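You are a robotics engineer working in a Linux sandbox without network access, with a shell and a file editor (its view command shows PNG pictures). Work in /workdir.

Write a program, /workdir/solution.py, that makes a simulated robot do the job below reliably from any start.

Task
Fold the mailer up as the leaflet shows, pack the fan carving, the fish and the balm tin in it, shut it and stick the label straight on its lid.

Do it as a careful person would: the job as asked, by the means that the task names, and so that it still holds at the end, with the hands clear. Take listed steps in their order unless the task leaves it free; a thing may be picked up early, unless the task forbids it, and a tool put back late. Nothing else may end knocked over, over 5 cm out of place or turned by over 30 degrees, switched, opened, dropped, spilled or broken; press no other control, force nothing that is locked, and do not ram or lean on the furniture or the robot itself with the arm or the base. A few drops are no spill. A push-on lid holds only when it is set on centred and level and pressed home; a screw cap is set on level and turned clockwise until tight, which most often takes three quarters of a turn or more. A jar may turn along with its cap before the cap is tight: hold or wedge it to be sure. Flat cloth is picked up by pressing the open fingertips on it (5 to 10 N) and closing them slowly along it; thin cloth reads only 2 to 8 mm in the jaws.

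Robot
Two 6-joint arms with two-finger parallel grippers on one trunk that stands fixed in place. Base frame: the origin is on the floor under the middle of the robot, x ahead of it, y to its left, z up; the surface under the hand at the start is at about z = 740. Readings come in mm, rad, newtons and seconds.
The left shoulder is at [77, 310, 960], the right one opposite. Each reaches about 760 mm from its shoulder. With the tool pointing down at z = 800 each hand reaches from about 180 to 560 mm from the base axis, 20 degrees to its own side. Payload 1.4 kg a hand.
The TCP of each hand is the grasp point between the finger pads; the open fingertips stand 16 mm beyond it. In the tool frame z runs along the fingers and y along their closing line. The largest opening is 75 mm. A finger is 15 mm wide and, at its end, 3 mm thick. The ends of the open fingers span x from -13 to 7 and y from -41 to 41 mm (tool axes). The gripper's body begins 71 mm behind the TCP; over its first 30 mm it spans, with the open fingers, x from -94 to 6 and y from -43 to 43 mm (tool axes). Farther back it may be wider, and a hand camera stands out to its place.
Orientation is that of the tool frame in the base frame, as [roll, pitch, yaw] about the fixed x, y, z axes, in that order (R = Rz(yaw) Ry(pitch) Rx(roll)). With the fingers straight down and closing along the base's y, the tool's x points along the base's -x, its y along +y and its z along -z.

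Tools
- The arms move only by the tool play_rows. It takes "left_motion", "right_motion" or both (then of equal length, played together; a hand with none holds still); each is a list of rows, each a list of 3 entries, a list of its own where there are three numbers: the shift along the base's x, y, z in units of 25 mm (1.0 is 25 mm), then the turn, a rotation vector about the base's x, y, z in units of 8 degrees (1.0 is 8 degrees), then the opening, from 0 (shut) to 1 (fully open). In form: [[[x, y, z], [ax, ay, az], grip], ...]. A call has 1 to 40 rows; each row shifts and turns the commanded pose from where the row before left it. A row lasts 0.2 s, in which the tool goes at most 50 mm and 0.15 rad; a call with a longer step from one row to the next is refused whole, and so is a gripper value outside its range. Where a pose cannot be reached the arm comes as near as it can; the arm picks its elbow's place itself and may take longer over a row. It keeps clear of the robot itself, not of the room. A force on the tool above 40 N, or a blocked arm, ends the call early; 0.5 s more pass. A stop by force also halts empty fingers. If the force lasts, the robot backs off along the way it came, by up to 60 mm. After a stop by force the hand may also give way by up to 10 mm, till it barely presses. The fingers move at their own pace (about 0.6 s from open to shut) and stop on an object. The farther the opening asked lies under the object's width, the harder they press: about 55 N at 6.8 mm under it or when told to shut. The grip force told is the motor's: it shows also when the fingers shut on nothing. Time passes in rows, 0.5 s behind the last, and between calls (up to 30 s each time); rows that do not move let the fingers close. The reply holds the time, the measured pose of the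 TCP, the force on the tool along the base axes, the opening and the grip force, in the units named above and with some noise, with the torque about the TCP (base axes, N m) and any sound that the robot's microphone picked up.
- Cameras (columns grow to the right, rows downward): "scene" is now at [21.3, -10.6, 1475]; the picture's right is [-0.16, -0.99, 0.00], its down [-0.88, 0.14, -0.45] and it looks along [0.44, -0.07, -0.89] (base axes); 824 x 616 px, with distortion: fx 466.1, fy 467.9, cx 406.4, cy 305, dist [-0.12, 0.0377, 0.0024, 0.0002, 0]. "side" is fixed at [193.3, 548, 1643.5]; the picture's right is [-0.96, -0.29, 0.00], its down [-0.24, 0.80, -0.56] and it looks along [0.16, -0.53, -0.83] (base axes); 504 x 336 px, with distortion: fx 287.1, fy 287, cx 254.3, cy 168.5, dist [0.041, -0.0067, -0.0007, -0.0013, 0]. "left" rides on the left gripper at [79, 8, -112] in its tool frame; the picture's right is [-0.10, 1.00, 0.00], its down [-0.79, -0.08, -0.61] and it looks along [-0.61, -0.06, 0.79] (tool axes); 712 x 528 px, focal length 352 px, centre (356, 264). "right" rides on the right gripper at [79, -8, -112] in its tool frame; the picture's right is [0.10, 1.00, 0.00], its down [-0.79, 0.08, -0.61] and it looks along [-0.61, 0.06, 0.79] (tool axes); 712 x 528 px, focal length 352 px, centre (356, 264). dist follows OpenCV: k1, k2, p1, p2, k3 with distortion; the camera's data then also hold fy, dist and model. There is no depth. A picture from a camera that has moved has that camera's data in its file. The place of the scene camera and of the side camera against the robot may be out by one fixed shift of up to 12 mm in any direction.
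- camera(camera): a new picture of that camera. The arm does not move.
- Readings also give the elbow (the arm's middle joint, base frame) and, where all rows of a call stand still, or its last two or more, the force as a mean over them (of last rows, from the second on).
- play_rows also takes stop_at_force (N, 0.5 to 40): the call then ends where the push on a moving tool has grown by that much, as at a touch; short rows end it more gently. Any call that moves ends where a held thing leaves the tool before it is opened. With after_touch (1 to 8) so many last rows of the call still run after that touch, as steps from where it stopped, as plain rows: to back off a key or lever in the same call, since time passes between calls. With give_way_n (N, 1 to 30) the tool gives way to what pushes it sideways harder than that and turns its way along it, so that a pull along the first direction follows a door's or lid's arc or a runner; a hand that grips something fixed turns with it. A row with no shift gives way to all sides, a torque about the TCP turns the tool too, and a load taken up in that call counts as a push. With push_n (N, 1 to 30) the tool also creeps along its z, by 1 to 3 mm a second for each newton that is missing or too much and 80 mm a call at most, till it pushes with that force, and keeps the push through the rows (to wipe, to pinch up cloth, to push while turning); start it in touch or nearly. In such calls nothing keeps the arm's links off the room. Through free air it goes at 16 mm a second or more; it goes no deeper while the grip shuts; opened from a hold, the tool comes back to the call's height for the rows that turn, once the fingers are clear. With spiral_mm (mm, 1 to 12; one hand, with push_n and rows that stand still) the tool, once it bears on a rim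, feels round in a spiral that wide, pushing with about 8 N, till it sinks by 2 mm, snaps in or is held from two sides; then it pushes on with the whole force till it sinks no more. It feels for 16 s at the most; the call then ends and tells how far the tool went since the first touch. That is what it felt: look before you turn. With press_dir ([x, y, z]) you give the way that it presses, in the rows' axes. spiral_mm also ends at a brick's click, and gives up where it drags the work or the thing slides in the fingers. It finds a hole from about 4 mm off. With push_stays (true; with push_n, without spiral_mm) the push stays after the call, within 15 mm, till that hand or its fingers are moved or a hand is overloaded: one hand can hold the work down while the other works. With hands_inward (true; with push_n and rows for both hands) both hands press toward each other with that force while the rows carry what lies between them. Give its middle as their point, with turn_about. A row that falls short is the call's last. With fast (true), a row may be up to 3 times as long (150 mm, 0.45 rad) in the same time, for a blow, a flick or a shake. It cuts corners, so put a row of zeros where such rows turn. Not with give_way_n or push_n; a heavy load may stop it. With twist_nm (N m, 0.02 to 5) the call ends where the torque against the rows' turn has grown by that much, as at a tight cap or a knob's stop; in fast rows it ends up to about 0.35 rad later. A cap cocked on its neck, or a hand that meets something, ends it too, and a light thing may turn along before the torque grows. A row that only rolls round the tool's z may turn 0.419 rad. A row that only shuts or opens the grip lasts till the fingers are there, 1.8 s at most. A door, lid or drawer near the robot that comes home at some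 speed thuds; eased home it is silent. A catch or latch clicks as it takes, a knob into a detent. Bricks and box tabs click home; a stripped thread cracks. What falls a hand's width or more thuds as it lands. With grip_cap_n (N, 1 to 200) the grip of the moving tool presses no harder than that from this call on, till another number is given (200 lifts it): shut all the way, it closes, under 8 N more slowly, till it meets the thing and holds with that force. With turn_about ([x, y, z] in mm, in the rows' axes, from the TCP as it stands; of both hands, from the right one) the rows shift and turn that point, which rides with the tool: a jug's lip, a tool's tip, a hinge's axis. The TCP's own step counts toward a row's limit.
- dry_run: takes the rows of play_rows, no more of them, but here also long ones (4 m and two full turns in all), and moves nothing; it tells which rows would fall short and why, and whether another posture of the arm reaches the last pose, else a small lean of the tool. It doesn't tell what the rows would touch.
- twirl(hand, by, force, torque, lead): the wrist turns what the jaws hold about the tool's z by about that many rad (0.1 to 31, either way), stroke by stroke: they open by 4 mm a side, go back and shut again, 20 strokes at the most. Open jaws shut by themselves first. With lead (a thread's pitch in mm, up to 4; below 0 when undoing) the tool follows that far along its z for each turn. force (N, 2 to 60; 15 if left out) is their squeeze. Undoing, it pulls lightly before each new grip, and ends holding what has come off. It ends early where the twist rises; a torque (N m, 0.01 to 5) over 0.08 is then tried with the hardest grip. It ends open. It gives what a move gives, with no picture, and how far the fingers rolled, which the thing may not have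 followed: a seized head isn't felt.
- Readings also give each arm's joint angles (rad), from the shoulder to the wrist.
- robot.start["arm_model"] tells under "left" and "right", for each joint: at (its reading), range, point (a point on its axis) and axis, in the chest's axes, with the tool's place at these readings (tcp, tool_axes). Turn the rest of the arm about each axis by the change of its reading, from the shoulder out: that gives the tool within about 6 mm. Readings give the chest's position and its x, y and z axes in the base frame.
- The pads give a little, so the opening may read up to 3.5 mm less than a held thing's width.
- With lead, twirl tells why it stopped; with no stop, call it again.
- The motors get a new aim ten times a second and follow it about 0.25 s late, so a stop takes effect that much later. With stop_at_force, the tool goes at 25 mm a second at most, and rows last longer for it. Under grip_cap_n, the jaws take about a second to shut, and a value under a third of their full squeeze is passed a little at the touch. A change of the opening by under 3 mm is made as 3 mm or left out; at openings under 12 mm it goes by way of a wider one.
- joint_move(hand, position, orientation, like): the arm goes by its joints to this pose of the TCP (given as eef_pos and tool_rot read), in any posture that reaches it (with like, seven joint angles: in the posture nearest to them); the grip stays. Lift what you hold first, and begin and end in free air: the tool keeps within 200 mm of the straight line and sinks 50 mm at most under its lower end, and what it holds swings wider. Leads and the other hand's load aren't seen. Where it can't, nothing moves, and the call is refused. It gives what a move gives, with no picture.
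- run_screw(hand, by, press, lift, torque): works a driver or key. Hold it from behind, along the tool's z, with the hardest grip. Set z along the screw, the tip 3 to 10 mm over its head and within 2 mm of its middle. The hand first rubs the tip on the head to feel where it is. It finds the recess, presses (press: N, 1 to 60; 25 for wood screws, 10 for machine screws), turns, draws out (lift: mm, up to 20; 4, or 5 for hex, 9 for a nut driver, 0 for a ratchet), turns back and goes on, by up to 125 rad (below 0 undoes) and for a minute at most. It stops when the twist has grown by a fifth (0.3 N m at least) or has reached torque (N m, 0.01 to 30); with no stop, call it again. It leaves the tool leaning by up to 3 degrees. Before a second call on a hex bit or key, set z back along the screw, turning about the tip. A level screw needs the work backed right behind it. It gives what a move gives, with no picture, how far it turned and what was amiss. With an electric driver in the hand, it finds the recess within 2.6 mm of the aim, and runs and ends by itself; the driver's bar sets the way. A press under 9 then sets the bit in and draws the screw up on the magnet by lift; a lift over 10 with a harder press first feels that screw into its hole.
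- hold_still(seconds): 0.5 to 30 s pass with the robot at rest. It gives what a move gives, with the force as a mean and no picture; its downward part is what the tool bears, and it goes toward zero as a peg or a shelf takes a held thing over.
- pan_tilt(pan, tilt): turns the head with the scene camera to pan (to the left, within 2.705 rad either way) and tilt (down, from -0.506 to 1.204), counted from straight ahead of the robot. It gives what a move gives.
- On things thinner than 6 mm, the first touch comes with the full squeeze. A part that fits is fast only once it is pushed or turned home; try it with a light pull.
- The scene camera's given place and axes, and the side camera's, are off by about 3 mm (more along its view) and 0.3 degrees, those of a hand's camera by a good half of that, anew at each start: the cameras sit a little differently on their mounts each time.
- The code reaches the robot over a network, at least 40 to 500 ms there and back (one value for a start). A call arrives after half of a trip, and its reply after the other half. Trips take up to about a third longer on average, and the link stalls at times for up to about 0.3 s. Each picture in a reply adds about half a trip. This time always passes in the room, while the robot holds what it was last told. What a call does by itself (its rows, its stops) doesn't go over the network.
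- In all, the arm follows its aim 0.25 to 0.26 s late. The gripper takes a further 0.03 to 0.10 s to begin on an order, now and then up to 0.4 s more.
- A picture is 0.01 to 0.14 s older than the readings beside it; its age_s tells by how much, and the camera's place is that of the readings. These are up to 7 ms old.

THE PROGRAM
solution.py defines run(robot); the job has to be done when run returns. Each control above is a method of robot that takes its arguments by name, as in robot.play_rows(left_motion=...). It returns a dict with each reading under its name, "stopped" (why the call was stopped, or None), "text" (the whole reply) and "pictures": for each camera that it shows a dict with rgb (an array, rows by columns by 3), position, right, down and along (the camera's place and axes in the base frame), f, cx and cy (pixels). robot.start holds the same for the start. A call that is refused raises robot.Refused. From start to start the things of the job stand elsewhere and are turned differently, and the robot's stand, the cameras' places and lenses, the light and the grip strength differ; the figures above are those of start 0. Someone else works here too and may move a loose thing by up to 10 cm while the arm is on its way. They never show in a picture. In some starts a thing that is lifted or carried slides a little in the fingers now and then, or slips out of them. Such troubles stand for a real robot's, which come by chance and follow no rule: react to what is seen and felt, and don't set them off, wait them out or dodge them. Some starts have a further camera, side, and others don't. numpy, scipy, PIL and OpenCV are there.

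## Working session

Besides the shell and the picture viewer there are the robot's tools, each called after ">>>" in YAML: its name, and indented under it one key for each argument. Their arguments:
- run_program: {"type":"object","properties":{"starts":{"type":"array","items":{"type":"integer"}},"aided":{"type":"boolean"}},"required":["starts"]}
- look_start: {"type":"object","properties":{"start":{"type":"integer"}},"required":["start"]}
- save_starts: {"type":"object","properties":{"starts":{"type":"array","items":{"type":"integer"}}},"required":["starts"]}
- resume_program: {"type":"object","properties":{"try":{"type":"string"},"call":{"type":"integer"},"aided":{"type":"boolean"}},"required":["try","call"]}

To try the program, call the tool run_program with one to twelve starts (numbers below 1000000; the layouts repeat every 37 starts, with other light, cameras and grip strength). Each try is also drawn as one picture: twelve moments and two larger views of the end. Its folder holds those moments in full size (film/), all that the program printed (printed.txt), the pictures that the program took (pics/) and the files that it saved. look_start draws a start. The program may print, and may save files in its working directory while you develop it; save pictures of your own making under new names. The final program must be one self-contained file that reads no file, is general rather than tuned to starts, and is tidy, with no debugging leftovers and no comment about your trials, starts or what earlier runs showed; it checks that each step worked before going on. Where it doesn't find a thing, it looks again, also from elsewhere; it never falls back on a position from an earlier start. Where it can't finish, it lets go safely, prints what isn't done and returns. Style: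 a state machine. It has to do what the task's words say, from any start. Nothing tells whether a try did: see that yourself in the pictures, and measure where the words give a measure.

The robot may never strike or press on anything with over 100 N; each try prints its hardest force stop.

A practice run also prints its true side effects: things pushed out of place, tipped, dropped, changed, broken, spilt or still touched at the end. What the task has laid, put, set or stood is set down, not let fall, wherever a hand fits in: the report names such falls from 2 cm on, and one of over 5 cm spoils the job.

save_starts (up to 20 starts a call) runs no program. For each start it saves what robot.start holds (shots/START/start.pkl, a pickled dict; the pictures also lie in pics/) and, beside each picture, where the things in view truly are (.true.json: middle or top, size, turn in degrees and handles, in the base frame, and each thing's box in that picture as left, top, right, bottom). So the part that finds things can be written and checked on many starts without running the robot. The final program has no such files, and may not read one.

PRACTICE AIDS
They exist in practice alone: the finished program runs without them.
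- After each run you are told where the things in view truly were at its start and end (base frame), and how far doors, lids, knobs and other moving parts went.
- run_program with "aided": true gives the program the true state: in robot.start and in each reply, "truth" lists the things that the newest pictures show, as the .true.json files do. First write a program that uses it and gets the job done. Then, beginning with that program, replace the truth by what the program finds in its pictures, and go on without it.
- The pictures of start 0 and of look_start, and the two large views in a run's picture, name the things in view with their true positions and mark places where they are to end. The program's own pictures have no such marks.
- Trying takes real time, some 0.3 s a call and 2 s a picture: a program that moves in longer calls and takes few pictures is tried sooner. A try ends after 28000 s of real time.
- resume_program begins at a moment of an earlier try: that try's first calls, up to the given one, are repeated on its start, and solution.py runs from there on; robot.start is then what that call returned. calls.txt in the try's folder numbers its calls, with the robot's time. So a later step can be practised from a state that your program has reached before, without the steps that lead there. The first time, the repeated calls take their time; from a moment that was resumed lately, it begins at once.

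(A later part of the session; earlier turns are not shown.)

```bash
cd /workdir; sed -n '/saved .* ears/,$p' runs/075_start19/out.txt | cut -c1-230 | head -70
```

```text
== saved 357 ears t377
358 LOC ears 292 36 5 moved [0. 0.] Lbe=91 Li=25 Lt=6 Rbe=86 Ri=29 Rt=5
364 ear gripped l t382 at [97.2 95.6 32.7] miss [-1.3  0.6  2. ] F [-4.   2.6  1.7] p6 gap 2.0 | [297.0, 34.0, 741.0] -85.0 0 Lbe=91 Li=25 Lt=6 Rbe=86 Ri=29 Rt=5
366 wall turned l t386 at [84.8 95.  43.5] miss [-1.2 -0.   0.3] F [ 4.7 -1.8  0.2] p25 gap 2.0 | [296.0, 33.0, 742.0] -85.0 1 B=19 Lbe=90 Li=25 Lt=6 Rbe=86 Ri=29 Rt=5
370 wall turned l t391 at [68.6 94.6 47.1] miss [-0.3 -0.4  2.1] F [-0.3 -0.2  7. ] p48 gap 2.0 | [348.0, 37.0, 741.0] -91.0 0 B=42 Lbe=90 Li=25 Lt=6 Rbe=86 Ri=29 Rt=5
371 LOC relay 343 39 -1 moved [51.5 -2.3] B=42 Lbe=90 Li=25 Lt=6 Rbe=86 Ri=29 Rt=5
377 ear gripped r t397 at [69.9 94.8 49.7] miss [ 0.2 -0.2  1.8] F [-6.4 -4.   0.3] p3 gap 2.0 | [348.0, 36.0, 742.0] -91.0 0 B=42 Lbe=90 Li=25 Lt=6 Rbe=90 Rt=5
== saved 385 relay t405
386 LOC carried 365 45 -0 moved [21.7  7.3] B=40 Li=25 Lt=6 Rbe=90 Rfe=93 Ri=29 Rt=5
392 wall turned r t416 at [-43.5  96.2 146.2] miss [ 0.6  1.2 -1.6] F [ 3.9  2.9 -1.6] p49 gap 2.0 | [336.0, 44.0, 797.0] -90.0 63 B=25 F=63 Lfe=91 Lo=2 Lt=6 Rbe=91 Rt=5
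394 wall turned r t420 at [ 34.9  96.  107.6] miss [-4.3  1.   0. ] F [-6.1 -4.2 -0.8] p19 gap 2.0 | [363.0, 44.0, 772.0] -90.0 29 B=28 F=29 Lfe=91 Lo=2 Lt=6 Rbe=90 Rt=5
398 wall turned r t425 at [63.8 96.5 50.5] miss [-2.7  1.5  2.6] F [-7.1 -4.   1.8] p6 gap 2.0 | [374.0, 43.0, 742.0] -90.0 0 B=44 F=29 Lfe=91 Rbe=90 Rfe=93 Ri=29 Rt=5
401 LOC tilted 369 45 -0 moved [ 4.2 -0.1] B=45 F=29 Lfe=91 Rbe=90 Rfe=93 Ri=29 Rt=5
404 front90 l t434 at [-67.   62.2  59.1] miss [-5.5  2.2  2. ] F [-7.3  1.9  0.4] p-1 gap 20.3 | [377.0, 45.0, 742.0] -92.0 0 B=45 F=82 Lfe=91 Rbe=89 Rfe=93 Rt=5
408 front pinched l t437 at [-61.5  60.   40.8] miss [-2.  -0.   0.8] F [-1.8  1.5  2.1] p1 gap 2.2 | [375.0, 44.0, 742.0] -91.0 0 B=44 F=89 Lbe=90 Lfe=91 Rbe=90 Rfe=93 Rt=5
== saved 408 pinched t437
409 LOC front up 370 46 -1 moved [0.2 0.7] B=44 F=89 Lbe=90 Lfe=91 Rbe=90 Rfe=93 Rt=5
413 wall turned r t442 at [33.5 95.8 35.7] miss [2.  0.8 3.2] F [-3.  -0.2  7. ] p53 gap 2.0 | [378.0, 45.0, 741.0] -90.0 0 B=91 F=89 Lbe=90 Lfe=91 Rbe=91 Rfe=92 Rt=5
415 pin r t443 at [32.5 95.7 34.3] miss [1.  0.7 1.8] F [-2.3 -1.1 11.2] p53 gap 2.0 | [378.0, 45.0, 741.0] -90.0 0 B=92 F=88 Lbe=90 Lfe=91 Rbe=92 Rfe=92 Rt=5
419  r t447 at [32.8 95.8 34.2] miss [1.3 0.8 1.7] F [-1.2 -0.9  9. ] p53 gap 2.0 | [385.0, 48.0, 741.0] -94.0 0 B=92 F=50 Lfe=91 Rbe=88 Rfe=90 Ri=29 Rt=5
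== saved 419 pinned t447
420 LOC pinned 380 50 -4 moved [10.4  4.2] B=92 F=50 Lfe=91 Rbe=88 Rfe=90 Ri=29 Rt=5
424 pinched l t456 at [-15.4 206.2  47.8] miss [-0.4 -0.9  0.6] F [-3.   0.   0.4] p12 gap 2.0 | [385.0, 48.0, 742.0] -94.0 0 B=92 Li=38 Lo=4 Lt=12 Rbe=88 Rfe=90 Ri=29 Rt=5
426 lifted l t460 at [-17.9 106.5 130.7] miss [-2.9  4.   0.2] F [-0.3  4.8 -3.2] p28 gap 2.2 | [381.0, 50.0, 743.0] -91.0 1 B=92 Lfe=91 Li=19 Lw=-2 Lt=6 Rbe=90 Rfe=90 Ro=1 Rt=5
430 let go l t464 at [-14.5 202.2 148.9] miss [ 0.5  2.2 -1.1] F [-1.3 -0.4  0.3] p29 gap 0.0 | [381.0, 50.0, 742.0] -91.0 0 B=92 Li=26 Lw=-2 Lt=8 Rbe=90 Rfe=90 Ri=29 Ro=1 Rt=5
== saved 430 lifted t464
431 LOC lifted 376 52 -1 moved [-4.4  1.8] B=92 Li=26 Lw=-2 Lt=8 Rbe=90 Rfe=90 Ri=29 Ro=1 Rt=5
435 over l t473 at [ 8.9 41.5 95.7] miss [ 3.9 -5.3  5. ] F [ 3.4 -3.7  0.6] p43 gap 74.5 | [381.0, 50.0, 741.0] -91.0 0 Lbe=90 Lfe=91 Li=64 Lw=-3 Lo=87 Lt=18 Rbe=90 Rfe=90 Ro=1 Rt=5
  NEAR 437 left card 8 step 9/11 finger left inner
437 straddled l t476 at [55.9 61.4 76.4] miss [50.9 -5.9 45.8] F [-1.6  6.  20.6] p56 gap 35.6 | [389.0, 48.0, 741.0] -95.0 0 Lbe=111 Li=76 Lw=-3 Lo=91 Lt=10 L=-3 Rbe=87 Rfe=90 Rt=5
441 squeezed l t480 at [60.  78.2 77.2] miss [ 55.  -16.8  52.2] F [ 0.4 -0.2 19.8] p57 gap 0.0 | [389.0, 48.0, 741.0] -95.0 0 Lbe=110 Li=69 Lw=-3 Lo=91 Lt=17 L=-3 Rbe=87 Rfe=90 Rt=5
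445 pressed l t484 at [61.6 69.6 70.2] miss [ 56.6 -25.4  52.2] F [-2.7  0.4 32.1] p58 gap 0.0 | [389.0, 48.0, 741.0] -95.0 0 Lbe=110 Li=75 Lw=-2 Lo=91 Lt=14 L=-5 Rbe=87 Rfe=90 Rt=5
447 opened l t486 at [61.9 67.8 71.7] miss [ 56.9 -27.2  53.7] F [-2.2  1.2 33.1] p59 gap 23.6 | [389.0, 48.0, 741.0] -95.0 0 Lbe=107 Li=76 Lw=-1 Lo=91 Lt=14 L=-8 Rbe=87 Rfe=90 Rt=5
Traceback (most recent call last):
  File "solution.py", line 1096, in run
    try: experiment(job)
         ~~~~~~~~~~^^^^^
  File "solution.py", line 1218, in experiment
    def experiment(job): pipeline(job,[surveyed,dragged,ears,relay,pinched,pinned,lifted,locked,swapped,lifted2,locked2,packed,placed,tucked,wings,shut,peeled,stuck])
                         ~~~~~~~~^^^^^^^^^^^^^^^^^^^^^^^^^^^^^^^^^^^^^^^^^^^^^^^^^^^^^^^^^^^^^^^^^^^^^^^^^^^^^^^^^^^^^^^^^^^^^^^^^^^^^^^^^^^^^^^^^^^^^^^^^^^^^^^^^^^^^
  File "solution.py", line 1109, in pipeline
    f(job,*job.hands);job.done=f.__name__;save(job,job.done)
    ~^^^^^^^^^^^^^^^^
  File "solution.py", line 1170, in locked
    L.frame=loc(job,'lifted',());roll_side(L);assert lock_side(L)
                                                     ~~~~~~~~~^^^
AssertionError

450 pic scene Lbe=101 Li=73 Lw=-3 Lo=91 Lt=16 L=-2 Rbe=87 Rfe=90 Rt=5
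```

```bash
cd /workdir; for s in 050_start28 050_start5 071_start20 071_start22 071_start26; do echo "## $s"; grep -E "ear gripped r" runs/$s/out.txt | cut -c1-200;  sed -n '/saved .* pinched/,/saved .* lifted/p' runs/$s/out.txt | grep -vE "LOC|saved|NEAR|pinched l" | sed -E 's/ [LR][tio]=-?[0-9]+//g' | cut -c1-200; done; grep -n "grip_back_ear\|pin" old/*.py dev/x*.py | head -20
```

```text
## 050_start28
233 ear gripped r t257 at [68.9 95.  47.7] miss [-0.8 -0.  -0.3] F [-5.9 -1.7  0.9] p3 gap 2.2 | [331.0, -113.0, 742.0] -91.0 0 Rbe=91 Lbe=90 B=41 Lt=30 Rt=1 Li=6
265 wall turned r t297 at [32.7 96.3 35. ] miss [1.2 1.3 2.6] F [ 0.1 -2.2 10.1] p53 gap 2.2 | [358.0, -106.0, 742.0] -90.0 0 Rbe=91 Lfe=85 Rfe=88 F=89 B=88 Lbe=86
267 pin r t298 at [32.3 96.1 34.2] miss [0.8 1.1 1.7] F [ 0.1 -4.3 16. ] p53 gap 2.2 | [358.0, -106.0, 742.0] -90.0 0 Rbe=91 Lfe=85 Rfe=88 F=89 B=88 Lbe=86
271  r t301 at [32.1 95.7 34.5] miss [0.6 0.7 2. ] F [ 0.6 -2.2 12.4] p53 gap 2.2 | [357.0, -105.0, 742.0] -90.0 0 Rbe=91 Rfe=88 B=88 F=89 Lfe=85
277 lifted l t313 at [-18.8 103.8 130.9] miss [-3.8  1.2  0.3] F [-0.8  6.  -3.2] p27 gap 2.2 | [354.0, -103.0, 744.0] -87.0 1 Rbe=93 Rfe=90 B=88 Lfe=88
281 let go l t317 at [-16.6 203.4 148.4] miss [-1.6  3.4 -1.6] F [ 3.4 -1.8 -0.6] p30 gap 0.0 | [354.0, -103.0, 742.0] -88.0 1 Rbe=92 Rfe=89 B=88 F=89
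282 pic scene Rbe=92 Rfe=89 B=88 F=89
## 050_start5
215 ear gripped r t305 at [67.9 96.9 49.6] miss [-1.9  1.9  1.7] F [-2.4 -0.5  2.2] p3 gap 2.2 | [341.0, -6.0, 742.0] -91.0 0 Lbe=90 Rbe=90 B=41 Lt=30 Li=4
247 wall turned r t353 at [34.3 96.8 38. ] miss [2.8 1.8 5.5] F [-2.6 -2.  13.6] p53 gap 2.2 | [364.0, -1.0, 742.0] -90.0 1 Rbe=91 Lfe=88 Rfe=89 F=90 Lbe=88 B=87
249 pin r t354 at [33.1 95.6 36.6] miss [1.6 0.6 4.2] F [-1.6 -1.7 18.7] p53 gap 2.2 | [364.0, -1.0, 742.0] -90.0 1 Rbe=91 Lfe=88 Rfe=89 F=90 Lbe=88 B=87
253  r t359 at [33.6 94.9 36.6] miss [ 2.1 -0.1  4.1] F [ 0.7 -1.9 15. ] p54 gap 2.0 | [364.0, 0.0, 742.0] -90.0 0 Rbe=91 Rfe=90 B=87 F=90 Lfe=88
259 lifted l t371 at [-18.3 106.8 128.8] miss [-3.3  4.2 -1.8] F [-0.2  4.8 -0.2] p27 gap 2.2 | [360.0, 2.0, 744.0] -87.0 1 Rbe=94 Rfe=92 B=86 Lfe=88
263 let go l t376 at [-16.  203.2 146.2] miss [-1.   3.2 -3.8] F [-0.8 -0.4  2.6] p31 gap 0.0 | [360.0, 2.0, 743.0] -88.0 1 Rbe=93 Rfe=92 B=86 F=90
264 pic scene Rbe=93 Rfe=92 B=86 F=90
## 071_start20
228 ear gripped r t312 at [69.2 94.7 47.9] miss [-0.5 -0.3 -0. ] F [3.9 0.  1.2] p3 gap 2.2 | [345.0, -168.0, 742.0] -91.0 0 B=40 Lbe=90 Rbe=90
264 wall turned r t361 at [37.  94.3 36.8] miss [ 5.5 -0.7  4.3] F [-2.8 -0.7 14.3] p53 gap 2.2 | [379.0, -159.0, 742.0] -90.0 1 B=85 F=89 Lbe=90 Lfe=89 Rbe=90 Rfe=88
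266 pin r t362 at [36.1 93.6 36. ] miss [ 4.6 -1.4  3.6] F [-1.1 -0.6 17.4] p54 gap 2.2 | [379.0, -159.0, 742.0] -90.0 1 B=85 F=89 Lbe=90 Lfe=89 Rbe=90 Rfe=88
270  r t367 at [36.4 93.5 36. ] miss [ 4.9 -1.5  3.5] F [-0.2 -1.1 14. ] p54 gap 1.9 | [379.0, -159.0, 742.0] -90.0 0 B=85 F=89 Lfe=89 Rbe=90 Rfe=88
277 lifted l t380 at [-14.3 100.8 131.6] miss [ 0.7 -1.7  1.1] F [-1.7  3.9 -0.1] p28 gap 0.0 | [379.0, -159.0, 742.0] -90.0 0 B=85 F=89 Lbe=90 Lfe=89 Rbe=90 Rfe=88
281 let go l t385 at [-15.6 203.7 146.9] miss [-0.6  3.7 -3.1] F [ 3.9 -2.5 -0.3] p30 gap 0.0 | [378.0, -159.0, 742.0] -90.0 0 B=85 F=89 Rbe=90 Rfe=88
## 071_start22
228 ear gripped r t245 at [70.1 94.2 49. ] miss [ 0.4 -0.8  1.1] F [-5.9 -3.3  0.8] p3 gap 2.2 | [348.0, 38.0, 742.0] -91.0 0 B=41 Lbe=90 Rbe=90 Rt=3
264 wall turned r t284 at [34.4 93.9 36. ] miss [ 2.9 -1.1  3.6] F [-2.1 -1.8 10.7] p53 gap 2.2 | [373.0, 43.0, 742.0] -90.0 0 B=91 F=88 Lbe=84 Lfe=86 Rbe=91 Rfe=87
266 pin r t285 at [32.9 92.7 34.8] miss [ 1.4 -2.3  2.3] F [-0.2 -1.1 16.9] p52 gap 2.2 | [373.0, 43.0, 742.0] -90.0 0 B=91 F=88 Lbe=84 Lfe=86 Rbe=91 Rfe=87
270  r t288 at [32.9 92.7 34.8] miss [ 1.4 -2.3  2.3] F [-2.  -2.  16.5] p52 gap 2.2 | [373.0, 43.0, 741.0] -90.0 0 B=91 F=88 Lfe=86 Rbe=91 Rfe=87
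277 lifted l t300 at [-14.5  99.7 129.8] miss [ 0.5 -2.9 -0.8] F [-2.5  2.8 -0.8] p28 gap 0.0 | [373.0, 43.0, 741.0] -90.0 0 B=91 F=88 Lbe=84 Lfe=86 Rbe=91 Rfe=87
281 let go l t303 at [-15.1 201.5 148.2] miss [-0.1  1.5 -1.8] F [ 0.  -0.9  1.8] p31 gap 0.0 | [373.0, 43.0, 741.0] -90.0 0 B=91 F=88 Rbe=91 Rfe=87
## 071_start26
247 ear gripped r t264 at [69.1 95.5 47.9] miss [-0.6  0.5  0. ] F [-5.  -2.5  1.5] p3 gap 2.2 | [349.0, -113.0, 741.0] -91.0 0 B=40 Lbe=90 Lt=2 Rbe=91 Rt=4
283 wall turned r t304 at [38.6 94.8 37.5] miss [ 7.1 -0.2  5. ] F [-0.5 -0.6 10.6] p54 gap 2.2 | [371.0, -102.0, 742.0] -89.0 0 B=89 F=89 Lbe=87 Lfe=87 Rbe=92 Rfe=88
285 pin r t305 at [37.2 94.8 36.7] miss [ 5.7 -0.2  4.2] F [ 4.  -3.2 12. ] p54 gap 2.2 | [371.0, -102.0, 742.0] -89.0 0 B=89 F=89 Lbe=87 Lfe=87 Rbe=92 Rfe=88
289  r t308 at [37.2 94.8 36.8] miss [ 5.7 -0.2  4.3] F [-0.4 -2.2 13.2] p54 gap 2.2 | [371.0, -102.0, 742.0] -89.0 0 B=89 F=89 Lfe=87 Rbe=92 Rfe=88
296 lifted l t320 at [-15.6  99.6 130.1] miss [-0.6 -2.9 -0.4] F [-2.8  4.5 -0.7] p28 gap 0.0 | [371.0, -101.0, 742.0] -89.0 0 B=89 Lbe=87 Lfe=87 Rbe=92 Rfe=88
300 let go l t324 at [-16.  202.6 145.9] miss [-1.   2.6 -4.1] F [ 2.6 -1.9  0.6] p31 gap 0.0 | [370.0, -101.0, 742.0] -89.0 0 B=89 F=89 Rbe=92 Rfe=88
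dev/x6.py:11:    grip_back_ear(L,b,0,6)
dev/x6.py:15:    grip_back_ear(R,true_box(job),40,7);leave_back_ear(L,40);L.go(w=170,u=0,z=150,pitch=10)
dev/x6.py:24:    save(job,'pinched')
dev/x6.py:26:    R.go(push=(-3,0,-8));show(R,'pin')
dev/x6.py:28:    save(job,'pinned')
```

```bash
cd /workdir && ls && wc -l src/*.py dev/*.py && cat mk.py && cat src/a_geom.py src/b_arm.py
```

```text
dev
m.py
mk.py
o.sh
old
pics
runs
shots
solution.py
src
start0
tool_sheet.py
  102 src/a_geom.py
  261 src/b_arm.py
  152 src/c_flat.py
   38 src/d_box.py
  171 src/f_moves.py
  114 src/g_lid.py
   65 src/g_pack.py
   73 src/h_job.py
   54 dev/bot1.py
  105 dev/bot2.py
   20 dev/cam.py
  145 dev/debug.py
   26 dev/e1.py
   22 dev/e2.py
   28 dev/e3.py
   59 dev/flat.py
   40 dev/kin.py
   39 dev/lib0.py
   10 dev/off.py
   96 dev/p1.py
   15 dev/reach.py
   14 dev/replay.py
   17 dev/tipforce.py
   25 dev/x1.py
   30 dev/x2.py
   22 dev/x3.py
   24 dev/x4.py
   25 dev/x5.py
   28 dev/x6.py
   14 dev/x7.py
   21 dev/x8.py
 1855 total
#!/usr/bin/env python3
# mk.py experiment [run call]
import sys,glob
s=''.join(open(f).read() for f in sorted(glob.glob('/workdir/src/*.py')))+open('/workdir/dev/debug.py').read()
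if len(sys.argv)>2:
    f=glob.glob(f'/workdir/runs/{int(sys.argv[2]):03d}_start{(sys.argv[4:] or [chr(42)])[0]}/state_{sys.argv[3]}.pkl')[0];print(f)
    s+=f"RESUME_N={sys.argv[3]};RESUME={open(f,'rb').read()!r}\n"
    import json;n=int(f.split('start')[1].split('/')[0])%37
    tj=json.load(open(glob.glob(f'/workdir/shots/{n}/pics/*scene.true.json')[0]));tj=tj if isinstance(tj,list) else tj['things']
    s+=f"THINGS={ {t['name']:t for t in tj if not t['name'].startswith('mailer')}!r}\n"
else: s+='RESUME_N=0;RESUME=None;THINGS={}\n'
s+=open(f'/workdir/dev/{sys.argv[1]}.py').read()
compile(s,'s','exec');open('/workdir/solution.py','w').write(s)
"""Fold a roll-end mailer, pack three goods in it, shut it and label it.

Lengths are in mm, angles in degrees, forces in newtons. Heights count from the table top.
The mailer's frame has its origin in the middle of its floor, u toward the lid, v to the left.
"""
import re
from copy import copy

import cv2
import numpy as np
from scipy.optimize import least_squares
from scipy.spatial.transform import Rotation
from scipy.special import erf

TABLE = 740.0
CARD = 2.8


class Failed(Exception):
    """A step did not have its effect."""


# ---------------------------------------------------------------- geometry

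def turn(vector):
    """Rotation matrix of a rotation vector in degrees."""
    return cv2.Rodrigues(np.radians(np.asarray(vector, float)))[0]


def turn_of(matrix):
    """Rotation vector in degrees of a rotation matrix."""
    return np.degrees(Rotation.from_matrix(matrix).as_rotvec())


def sin(angle):
    return np.sin(np.radians(angle))


def cos(angle):
    return np.cos(np.radians(angle))


def unit(vectors):
    return vectors / (np.linalg.norm(vectors, axis=-1, keepdims=True) + 1e-12)


class Frame:
    """A place and a turn on the table."""

    def __init__(self, x=0.0, y=0.0, yaw=0.0):
        self.x, self.y, self.yaw = x, y, yaw
        self.origin = np.array([x, y, TABLE])
        self.axes = turn([0, 0, yaw])

    def world(self, points):
        return np.asarray(points, float) @ self.axes.T + self.origin

    def local(self, points):
        return (np.asarray(points, float) - self.origin) @ self.axes

    def moved(self, du, dv, dyaw):
        return Frame(*self.world([du, dv, 0])[:2], self.yaw + dyaw)


class View:
    """A picture with its camera."""

    def __init__(self, picture):
        self.rgb = picture['rgb']
        self.place = np.array(picture['position'], float)
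        left, _, right = np.linalg.svd(np.c_[picture['right'], picture['down'], picture['along']])
        self.axes = left @ right
        self.lens = np.array([[picture['f'], 0, picture['cx']],
                              [0, picture.get('fy', picture['f']), picture['cy']], [0, 0, 1.0]])
        self.dist = np.array(picture.get('dist', np.zeros(5)), float)
        self.shade = np.log(self.rgb[..., :2].astype(np.float32).mean(2) + 8)

    def project(self, points):
        seen = (np.asarray(points, float) - self.place) @ self.axes
        depth = np.maximum(seen[..., 2], 1e-3)
        x, y = seen[..., 0] / depth, seen[..., 1] / depth
        k1, k2, p1, p2, k3 = self.dist
        r = np.minimum(x * x + y * y, 4)
        radial = 1 + r * (k1 + r * (k2 + r * k3))
        bent = np.stack([x * radial + 2 * p1 * x * y + p2 * (r + 2 * x * x),
                         y * radial + p1 * (r + 2 * y * y) + 2 * p2 * x * y], -1)
        return bent * self.lens[[0, 1], [0, 1]] + self.lens[:2, 2]

    def read(self, image, points):
        """Values of a float image at points in space; NaN outside the picture."""
        pixels = np.clip(self.project(points), -1e4, 1e4).astype(np.float32)
        flat = pixels.reshape(len(pixels), -1, 2)
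        values = cv2.remap(image, flat[..., 0], flat[..., 1], cv2.INTER_LINEAR,
                           borderValue=(np.nan,) * 4)
        return values.reshape(pixels.shape[:-1] + image.shape[2:])

    def plan(self, image, frame, half, cell, height):
        """The image laid on a level square round a frame: rows run along u, columns along v."""
        steps = np.arange(-half, half + cell / 2, cell)
        grid = np.stack(np.meshgrid(steps, steps, [height], indexing='ij'), -1)[:, :, 0]
        return self.read(image, frame.world(grid))


# ---------------------------------------------------------------- arms

DOWN = np.diag([-1.0, 1, -1])
FLANGE = np.array([[0, 0, 1.0], [0, 1, 0], [-1, 0, 0]])
WRIST_TO_TCP = np.array([166.3, 0, -44])
FINGERTIP = np.array([-2, 0, 16.0])
FINGERTIP_HALF_WIDTH = 7.5
LOWEST = np.array([-147, -88, -88, -88, -88, -118.0])
HIGHEST = np.array([147, 118, 85, 88, 88, 118.0])
STRETCHED = -55
FRICTION_LAG = np.array([0.06, 0.2, 0.18, 0.55, 0.52, 0.55])
ROWS_LATE = np.array([0, 0, 0, 0.45, 0.45, 0.45])
STIFFNESS = np.radians([350, 350, 400, 30, 22, 20]) * 1000
WIDEST = 75.0
INNER, MIDDLE, OUTER = 1, 0, -1


class Chain:
    """Kinematics of one arm, with the joint offsets and the base shift that its readings lack."""

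    def __init__(self, side):
        self.base = np.array([60, 300.0 * side, 960])
        self.offsets, self.shift, self.tip = np.zeros(6), np.zeros(3), FINGERTIP.copy()

    def links(self, joints):
        """Joint places, joint axes, TCP and tool axes as the robot reckons them."""
        place, axes, places, spins = self.base, np.eye(3), [], []
        reaches = (0, 0, 0), (20, 0, 0), (0, 0, 264), (245, 0, 60), (74, 0, 0), (0, 0, 0)
        for reach, axis, angle in zip(reaches, (2, 1, 1, 1, 2, 0), joints):
            place = place + axes @ reach
            places.append(place)
            spins.append(axes[:, axis])
            axes = axes @ turn(np.eye(3)[axis] * angle)
        return np.array(places), np.array(spins), place + axes @ WRIST_TO_TCP, axes @ FLANGE

    def solve(self, tcp, axes):
        """Joint angles for a TCP pose as the robot reckons it."""
        last = axes @ FLANGE.T
        wrist = tcp - last @ WRIST_TO_TCP - self.base
        swing = np.arctan2(wrist[1], wrist[0])
        m = turn([0, 0, -np.degrees(swing)]) @ last
        dip = (np.arctan2(-m[2, 0], m[0, 0]) + 2) % (2 * np.pi) - 2
        out, up = np.hypot(*wrist[:2]) - 20 - 74 * np.cos(dip), wrist[2] + 74 * np.sin(dip)
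        upper, fore = 264, np.hypot(245, 60)
        bend = np.arccos(np.clip((out**2 + up**2 - upper**2 - fore**2) / (2 * upper * fore), -1, 1))
        shoulder = np.arctan2(out, up) - np.arctan2(fore * np.sin(bend), upper + fore * np.cos(bend))
        elbow = bend - np.arctan2(245, 60)
        return np.degrees([swing, shoulder, elbow, dip - shoulder - elbow,
                           np.arcsin(np.clip(m[1, 0], -1, 1)), np.arctan2(-m[1, 2], m[1, 1])])

    def true_tcp(self, joints):
        tcp, axes = self.links(joints + self.offsets)[2:]
        return tcp + self.shift, axes

    def joints_for(self, tip, axes):
        return self.solve(tip - axes @ self.tip - self.shift, axes) - self.offsets

    def leaned(self, joints, angle):
        """Joints that keep the fingertips where they are, with the wrist tipped away from the trunk."""
        tcp, axes = self.true_tcp(joints)
        return self.joints_for(tcp + axes @ self.tip, turn([0, angle, 0]) @ axes)

    def give(self, joints, force):
        """How far the soft joints yield when the fingertips push with a force."""
        places, spins, tcp, axes = self.links(joints)
        return np.cross(spins, tcp + axes @ self.tip - places) @ force / STIFFNESS


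def room(joints):
    """Degrees left to the nearest joint limit or to the stretched elbow."""
    return min((joints - LOWEST).min(), (HIGHEST - joints).min(), joints[2] + 70)


class Hand:
    """One arm, moved by stances. A stance is given in a frame, alike for both hands:

    u, w, z  the working point; w counts toward the hand's own side
    finger   which point that is: the INNER or OUTER finger's tip, or the MIDDLE between them
    heading  turn from +u toward the other hand's side
    roll     lean of the fingers toward the inner finger
    pitch    lean of the fingers toward the heading
    gap      opening
    push     force (u, w, z) that the working point is to exert
    """

    KEYS = 'u', 'w', 'z', 'finger', 'heading', 'roll', 'pitch', 'gap', 'push'
    PLAIN = dict(finger=MIDDLE, heading=0, roll=0, pitch=0, gap=0, push=np.zeros(3))

    def __init__(self, robot, name, reply):
        self.robot, self.name = robot, name
        self.side = 1 if name == 'left' else -1
        self.mirror = np.array([1, self.side, 1])
        self.chain = Chain(self.side)
        self.frame, self.stance, self.parked, self.other, self.clicks = Frame(), None, False, None, 0
        self.take(reply)
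        self.rest_here()
        self.asked_gap, self.asked_force = min(self.gap, WIDEST), np.zeros(3)

    def take(self, reply):
        """Note the readings of a reply."""
        self.reply = reply
        self.tcp = np.array(reply[self.name + '_eef_pos'], float)
        self.axes = Rotation.from_euler('xyz', reply[self.name + '_tool_rot']).as_matrix()
        self.joints = self.chain.solve(self.tcp, self.axes)
        self.gap = reply[self.name + '_finger_gap']
        self.force = np.array(reply[self.name + '_wrist_force'], float)

    def rest_here(self):
        self.command, self.wanted, self.lead = (self.tcp, self.axes), self.joints, np.zeros(6)

    def to_finger(self, axes, finger, gap):
        """From the middle of the fingertips to the working point, at the height of its lower corner."""
        return axes[:, 1] * -self.side * finger * gap / 2 - [0, 0, FINGERTIP_HALF_WIDTH * abs(axes[2, 0])]

    def joints_at(self, frame, stance):
        """Joints for a stance; the tool leans away from it where a joint would meet its limit."""
        axes = (frame.axes @ turn([0, 0, -self.side * stance['heading']])
                @ turn([-self.side * stance['roll'], 0, 0]) @ turn([0, -stance['pitch'], 0]) @ DOWN)
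        point = frame.world(self.mirror * [stance['u'], stance['w'], stance['z']])
        low, high = LOWEST + 3 - np.minimum(self.chain.offsets, 0), HIGHEST - 3 - np.maximum(self.chain.offsets, 0)
        for _ in range(80):
            joints = self.chain.joints_for(point - self.to_finger(axes, stance['finger'], stance['gap']), axes)
            excess = (joints - np.clip(joints, low, high))[3:]
            excess[0] += np.clip(0.2 * (STRETCHED - joints[2]), 0, 2)
            if np.abs(excess).max() < 0.05:
                break
            axes = turn(-0.7 * excess @ self.chain.links(joints)[1][3:]) @ axes
        return joints

    def step(self, frame, stance):
        return self.joints_at(frame, stance), stance['gap'], frame.axes @ (self.mirror * stance['push'])

    def where(self):
        """Where the working point has got to, as (u, w, z)."""
        tcp, axes = self.chain.true_tcp(self.joints)
        point = tcp + axes @ self.chain.tip + self.to_finger(axes, self.stance['finger'], self.gap)
        return self.frame.local(point) * self.mirror

    def miss(self):
        return self.where() - [self.stance[key] for key in 'uwz']

    def rows(self, steps, lean=0):
        """Rows for (joints, gap, force) steps, leading the joints by their friction, lateness and give."""
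        if lean:
            steps = [(self.chain.leaned(joints, lean), gap, force) for joints, gap, force in steps]
        for (joints, self.asked_gap, self.asked_force), (coming, _, _) in zip(steps, steps[1:] + steps[-1:]):
            self.lead = np.clip(self.lead + 8 * (joints - self.wanted), -FRICTION_LAG, FRICTION_LAG)
            self.wanted, self.parked = joints, False
            led = joints + self.lead + ROWS_LATE * (coming - joints) + self.chain.give(joints, self.asked_force)
            old, self.command = self.command, self.chain.links(np.clip(led, LOWEST + 0.5, HIGHEST - 0.5))[2:]
            shift, spin = self.command[0] - old[0], turn_of(self.command[1] @ old[1].T)
            parts = int(max(np.linalg.norm(shift) / 49, np.linalg.norm(spin) / 8.4)) + 1
            grip = float(np.clip(self.asked_gap / WIDEST, 0, 1))
            yield from [[list(shift / parts / 25), list(spin / parts / 8), grip]] * parts

    def hindrance(self, steps, other_steps=(), lean=0):
        """What would keep steps from being run, or None."""
        motion = {hand.name + '_motion': list(copy(hand).rows(own, lean))
                  for hand, own in ((self, steps), (self.other, other_steps)) if own}
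        text = self.robot.dry_run(**motion)['text']
        return text if 'short by' in text else None

    def reaches(self, **change):
        return not self.hindrance([self.step(self.frame, {**self.stance, **change})])

    def play(self, steps, other_steps=(), **options):
        """Run steps, with as many of the other hand if given; the wrists lean away from the trunk if they must."""
        hands = self, self.other
        while steps:
            for lean in 0, 3, 6, 10, 15:
                hindrance = self.hindrance(steps[:30], other_steps[:30], lean)
                if not hindrance:
                    break
                note('  LEAN', lean, hindrance[:110])
            else:
                raise Failed('a move is out of reach: ' + hindrance)
            motion = {hand.name + '_motion': list(hand.rows(own[:30], lean))
                      for hand, own in zip(hands, (steps, other_steps)) if own}
            reply = self.robot.play_rows(**motion, **options)
            self.clicks += (reply.get('heard') or '').count('click')
            stop, standing = reply['stopped'], (self.other.wanted, self.other.asked_gap, self.other.asked_force)
            for hand in hands:
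                hand.take(reply)
                if stop:
                    hand.rest_here()
            if not stop:
                steps, other_steps = steps[30:], other_steps[30:]
            elif 'left the tool' in stop and not any(hand.laden and hand.name + ' hand' in stop for hand in hands):
                done = min(int(re.search(r'row (\d+)', stop)[1]), len(steps) - 1)
                steps, other_steps = steps[done:], (other_steps or [standing] * len(steps))[done:]
            else:
                raise Failed(stop)

    @property
    def laden(self):
        return self.asked_gap == 0

    def sweep(self, changes, speed=25, settle=0, **options):
        """Go straight from stance to stance, each given by what changes; speed in mm a row."""
        steps, old = [], self.stance
        for change in changes:
            new = {**old, **change}
            way = np.linalg.norm([new[key] - old[key] for key in 'uwz'])
            swing = np.linalg.norm([new[key] - old[key] for key in ('heading', 'roll', 'pitch')])
            jaws = abs(new['gap'] * new['finger'] - old['gap'] * old['finger'])
            count = int(np.ceil(max(max(way, 3 * swing) / change.get('speed', speed), swing / 7, jaws / 12, 1)))
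            for share in np.arange(1, count + 1) / count:
                stance = {key: np.multiply(old[key], 1 - share) + np.multiply(new[key], share)
                          for key in self.KEYS}
                steps.append(self.step(self.frame, stance))
            old = new
        self.play(steps + steps[-1:] * settle, **options)
        self.stance = {key: old[key] for key in self.KEYS}

    def go(self, speed=25, settle=0, **change):
        self.sweep([change], speed, settle)

    def fly(self, frame, **stance):
        """Go by the joints, through free air, to a stance in a frame."""
        stance = {**self.PLAIN, **stance}
        start, way = self.wanted, self.joints_at(frame, stance) - self.wanted
        count = int(np.abs(way * [1.6, 1.6, 1.6, 1, 1, 1]).max() / 7) + 1
        shares = np.r_[np.arange(1, count), count - 0.3, count] / count
        self.play([(start + way * share, stance['gap'], np.zeros(3)) for share in shares])
        self.frame, self.stance = frame, stance

    def refer(self, frame):
        """Give the present stance in another frame."""
        point = self.frame.world(self.mirror * [self.stance[key] for key in 'uwz'])
        u, w, _ = frame.local(point) * self.mirror
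        heading = self.stance['heading'] + self.side * ((frame.yaw - self.frame.yaw + 180) % 360 - 180)
        self.frame, self.stance = frame, dict(self.stance, u=u, w=w, heading=heading)

    def carry(self, frame, both=False, speed=12):
        """Keep the stance, or those of both hands, while its frame moves to another place."""
        old, new = [np.array([each.x, each.y, each.yaw]) for each in (self.frame, frame)]
        count = int(np.linalg.norm((new - old) * [1, 1, 3]) / speed) + 1
        frames = [Frame(*(old + (new - old) * share)) for share in np.arange(1, count + 1) / count]
        hands = (self, self.other)[:1 + both]
        self.play(*[[hand.step(each, hand.stance) for each in frames] for hand in hands])
        for hand in hands:
            hand.frame = frame

    def park(self):
        if not self.parked:
            self.fly(Frame(), u=300, w=450, z=180, heading=-20, gap=self.asked_gap)
            self.parked = True

    def look(self):
        """A picture of the hand's camera, placed where it truly is."""
        view = View(self.robot.camera(camera=self.name)['pictures'][self.name])
        view.mount = self.axes.T @ (view.place - self.tcp), self.axes.T @ view.axes
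        view.joints = self.joints
        self.place_view(view)
        return view

    def place_view(self, view):
        tcp, axes = self.chain.true_tcp(view.joints)
        view.place, view.axes = tcp + axes @ view.mount[0], axes @ view.mount[1]
```

```bash
cd /workdir && cat src/c_flat.py src/d_box.py
```

```text
# ---------------------------------------------------------------- the flat blank

OUTLINE = [(322, 0), (322, 63), (319.3, 73), (312, 80.3), (302, 83), (255, 83), (255, 88),
           (247.3, 88), (225, 150.8), (187.5, 150.8), (165, 135), (149, 118), (140.3, 103),
           (137, 88.5), (133, 95), (129.5, 129.5), (116, 152.5), (63, 152.5), (63, 173), (59, 173),
           (56.5, 250), (-56.5, 250), (-59, 173), (-63, 173), (-63, 152.5), (-116, 152.5),
           (-129.5, 129.5), (-132, 96), (-134.5, 96), (-134.5, 12)]
CREASES = [((61.5, 0), (61.5, 92)), ((-61.5, 0), (-61.5, 92)), ((134.6, 0), (134.6, 84)),
           ((254.4, 0), (254.4, 80)), ((-15, 98.2), (15, 98.2)), ((68, 95), (128, 95)),
           ((-68, 95), (-128, 95)), ((142, 87.3), (244, 87.3))]


def blank_marks(spacing=12):
    """Points on the blank's outline and creases, their normals, and which are creases."""
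    marks = []
    for crease, lines in enumerate((zip(OUTLINE, OUTLINE[1:]), CREASES)):
        for start, end in np.array(list(lines), float):
            along = unit(end - start)
            count = int(np.linalg.norm(end - start) / spacing + 0.3)
            for index in range(count):
                u, v = start + (end - start) * (index + 0.5) / count
                if not (v > 249 and 16 < abs(u) < 49):
                    marks += [(u, v * side, CARD, along[1], -along[0] * side, 0, crease)
                              for side in (1, -1)]
    marks = np.array(marks)
    return marks[:, :3], marks[:, 3:6], marks[:, 6] > 0


MARKS, NORMALS, IS_CREASE = blank_marks()


def search_blank(view, near, reach, swing, cell=2.0, blur=1.2):
    """The frame, within reach and swing of another, where the blank's outline fits best."""
    rim, span = int(350 / cell), int(reach / cell)
    plan = cv2.GaussianBlur(view.plan(view.shade, near, (rim + span) * cell, cell, CARD), (0, 0), blur)
    slope = np.nan_to_num(np.stack(np.gradient(plan)))
    slope /= np.hypot(*slope) + 0.02
    best = -np.inf, None
    for yaw in np.arange(-swing, swing + 0.1, 1.0):
        axes = turn([0, 0, yaw])
        cells = np.rint(MARKS[~IS_CREASE] @ axes.T / cell).astype(int) + rim
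        score = np.zeros((2 * span + 1,) * 2, np.float32)
        for (row, column, _), (du, dv, _) in zip(cells, (NORMALS[~IS_CREASE] @ axes.T).tolist()):
            patch = slope[:, row:row + 2 * span + 1, column:column + 2 * span + 1]
            score += du * patch[0] + dv * patch[1]
        if score.max() > best[0]:
            row, column = np.unravel_index(score.argmax(), score.shape)
            best = score.max(), near.moved((row - span) * cell, (column - span) * cell, yaw)
    return best[1]


def match_marks(view, frame, reach):
    """Marks of the blank found within reach: their places, their pixels, their normals there."""
    points, normals = frame.world(MARKS), NORMALS @ frame.axes.T
    alongs = np.cross([0, 0, 1], normals)
    sight = view.place - points
    rim_seen = np.maximum((sight * normals).sum(1) / sight[:, 2] * CARD, 0)
    window, across = np.arange(-6, 6.1, 0.5), np.arange(-reach - 6, reach + 6.1, 0.5)
    strips = (points[:, None, None] + across[:, None, None] * normals[:, None, None]
              + np.linspace(-5, 5, 9)[:, None] * alongs[:, None, None])
    profiles = view.read(view.shade, strips).mean(2)
    pixels = view.project(points)
    crossing = unit(view.project(points + alongs) - pixels)[:, ::-1] * [1, -1]
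    scale = np.abs(((view.project(points + normals) - pixels) * crossing).sum(1))
    usable = np.isfinite(profiles).all(1) & (sight @ view.axes[:, 2] < -20) & (scale > 0.33)
    found, shifts = [], []
    for index in np.flatnonzero(usable):
        blur = 1.27 / scale[index]
        if IS_CREASE[index]:
            model = -0.12 * np.exp(-window**2 / (8 + blur**2))
        else:
            model = 0.5 * erf((window - rim_seen[index]) / blur) - 0.4 * erf(window / blur)
        model -= model.mean()
        cuts = np.lib.stride_tricks.sliding_window_view(profiles[index], len(window))
        cuts = cuts - cuts.mean(1, keepdims=True)
        fit = cuts @ unit(model) / np.sqrt((cuts**2).sum(1) + 0.1 * model @ model)
        top = fit.argmax()
        if fit[top] > 0.55 and 0 < top < len(fit) - 1:
            before, peak, after = fit[top - 1:top + 2]
            found.append(index)
            shifts.append((top + 0.5 * (before - after) / (before - 2 * peak + after)) / 2 - reach)
    seen = points[found] + normals[found] * np.array(shifts)[:, None]
    return points[found], view.project(seen), crossing[found]


def mark_errors(view, matches):
    points, pixels, crossing = matches
    return ((view.project(points) - pixels) * crossing).sum(1)


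def settle_view(view, frame, reaches, looseness):
    """Move a view's camera until it sees the blank at the frame; give the marks that agree."""
    place, axes, change = view.place, view.axes, np.zeros(6)

    def errors(change, matches):
        shift, spin = np.split(change * looseness, 2)
        view.place = frame.origin + shift + turn([0, 0, spin[2]]) @ (place - frame.origin)
        view.axes = turn(spin) @ axes
        return np.r_[mark_errors(view, matches), change * 0.5]

    for reach in reaches:
        matches = match_marks(view, frame, reach)
        for loss, scale in ('soft_l1', 0.5), ('cauchy', reach / 6):
            change = least_squares(errors, change, loss=loss, f_scale=scale, args=(matches,)).x
        agree = np.abs(errors(change, matches)[:-6]) < 1
    return [part[agree] for part in matches]


def carry_view(view, seen, true):
    """Move a view's camera along the table so that what it saw at one frame lies at another."""
    view.place, view.axes = true.world(seen.local(view.place)), true.axes @ seen.axes.T @ view.axes


def see_fingertips(view):
    """How far, in tool axes, the shut fingertips lie beside the place that the camera's data give them."""
    place, axes = view.mount
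    corner = (FINGERTIP + [FINGERTIP_HALF_WIDTH, 0, 0] - place) @ axes
    expected = (view.lens @ corner / corner[2])[:2]
    column, row = np.rint(expected).astype(int) - 20
    patch = view.rgb[row:row + 45, column:column + 41, :2].mean(2)
    dark = patch < (np.median(patch[:10]) + np.median(patch[-3:, 17:24])) / 2
    top = len(dark) - np.argmax(dark[::-1].sum(1) < 6)
    seen = column + np.nonzero(dark[top:top + 4])[1].mean(), row + top
    return axes[:, :2] @ (seen - expected) * corner[2] / view.lens[0, 0]


def hide_shut_fingers(view, side):
    outline = np.array([(354, 203), (375, 245), (455, 345), (460, 385), (522, 385), (522, 528),
                        (150, 528), (150, 398), (240, 398), (255, 325), (335, 245)])
    outline = (outline - (356, 264)) * (-side, 1) * view.lens[0, 0] / 352 + view.lens[:2, 2]
    mask = cv2.fillPoly(np.zeros(view.shade.shape, np.uint8), [outline.astype(np.int32)], 1)
    view.shade[cv2.dilate(mask, np.ones((17, 17))) > 0] = np.nan


def fit_arm(hand, sightings):
    """Set the arm's joint offsets and base shift so that its camera's sightings agree."""
    chain = hand.chain

    def errors(values):
        chain.offsets, chain.shift = values[:6], values[6:]
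        misses = [values / [3, 3, 3, 5, 5, 6, 15, 15, 10]]
        for view, place, axes in sightings:
            hand.place_view(view)
            ahead = [0, 0, 170]
            misses += [view.place + view.axes @ ahead - place - axes @ ahead,
                       3 * turn_of(view.axes @ axes.T)]
        return np.concatenate(misses)

    result = least_squares(errors, np.r_[chain.offsets, chain.shift], loss='soft_l1')
    return np.linalg.norm(errors(result.x)[9:].reshape(-1, 6), axis=1)



# ---------------------------------------------------------------- the mailer with its folds

def make_panels():
    """Each panel's parent, the way from its hinge to its free edge, the hinge's distance, its outline."""
    def both(half):
        return half + [(u, -v) for u, v in half[::-1]]

    panels = {
        'floor': (None, (1, 0), 0, both([(-61.5, 98.2), (61.5, 98.2)])),
        'front': ('floor', (-1, 0), 61.5, both([(-61.5, 95), (-134.5, 95)])),
        'back': ('floor', (1, 0), 61.5, both([(61.5, 95), (134.6, 95)])),
        'lid': ('back', (1, 0), 134.6, both([(134.6, 87.3), (254.4, 87.3)])),
        'tuck': ('lid', (1, 0), 254.4, both([(254.4, 83), (302, 83), (316, 77), (322, 63)]))}
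    ear = [(64.5, 95), (64.5, 152.5), (116, 152.5), (129.5, 129.5), (132, 95)]
    wing = [(137, 87.3), (140.3, 103), (149, 118), (165, 135), (187.5, 150.8), (225, 150.8), (247.3, 87.3)]
    for hand, side in ('left ', 1), ('right ', -1):
        for name, parent, outline in (
                ('front ear', 'front', [(-u, v) for u, v in ear]), ('back ear', 'back', ear), ('wing', 'lid', wing),
                ('outer', 'floor', [(-63, 98.2), (-63, 171.3), (63, 171.3), (63, 98.2)]),
                ('top', hand + 'outer', [(-59, 171.3), (-59, 178.2), (59, 178.2), (59, 171.3)]),
                ('inner', hand + 'top', [(-59, 178.2), (-56.5, 250), (56.5, 250), (59, 178.2)])):
            panels[hand + name] = parent, (0, side), outline[0][1], [(u, v * side) for u, v in outline]
    return panels


PANELS = make_panels()


def fold(frame, angles):
    """Each panel's axes and origin when the mailer lies at a frame, folded by these angles."""
    poses = {None: (frame.axes, frame.origin + [0, 0, CARD / 2])}
    for name, (parent, (du, dv), distance, _) in PANELS.items():
        axes, origin = poses[parent]
        hinge, bent = np.array([du, dv, 0]) * distance, axes @ turn(np.array([dv, -du, 0]) * angles.get(name, 0))
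        poses[name] = bent, origin + (axes - bent) @ hinge
    return poses
```

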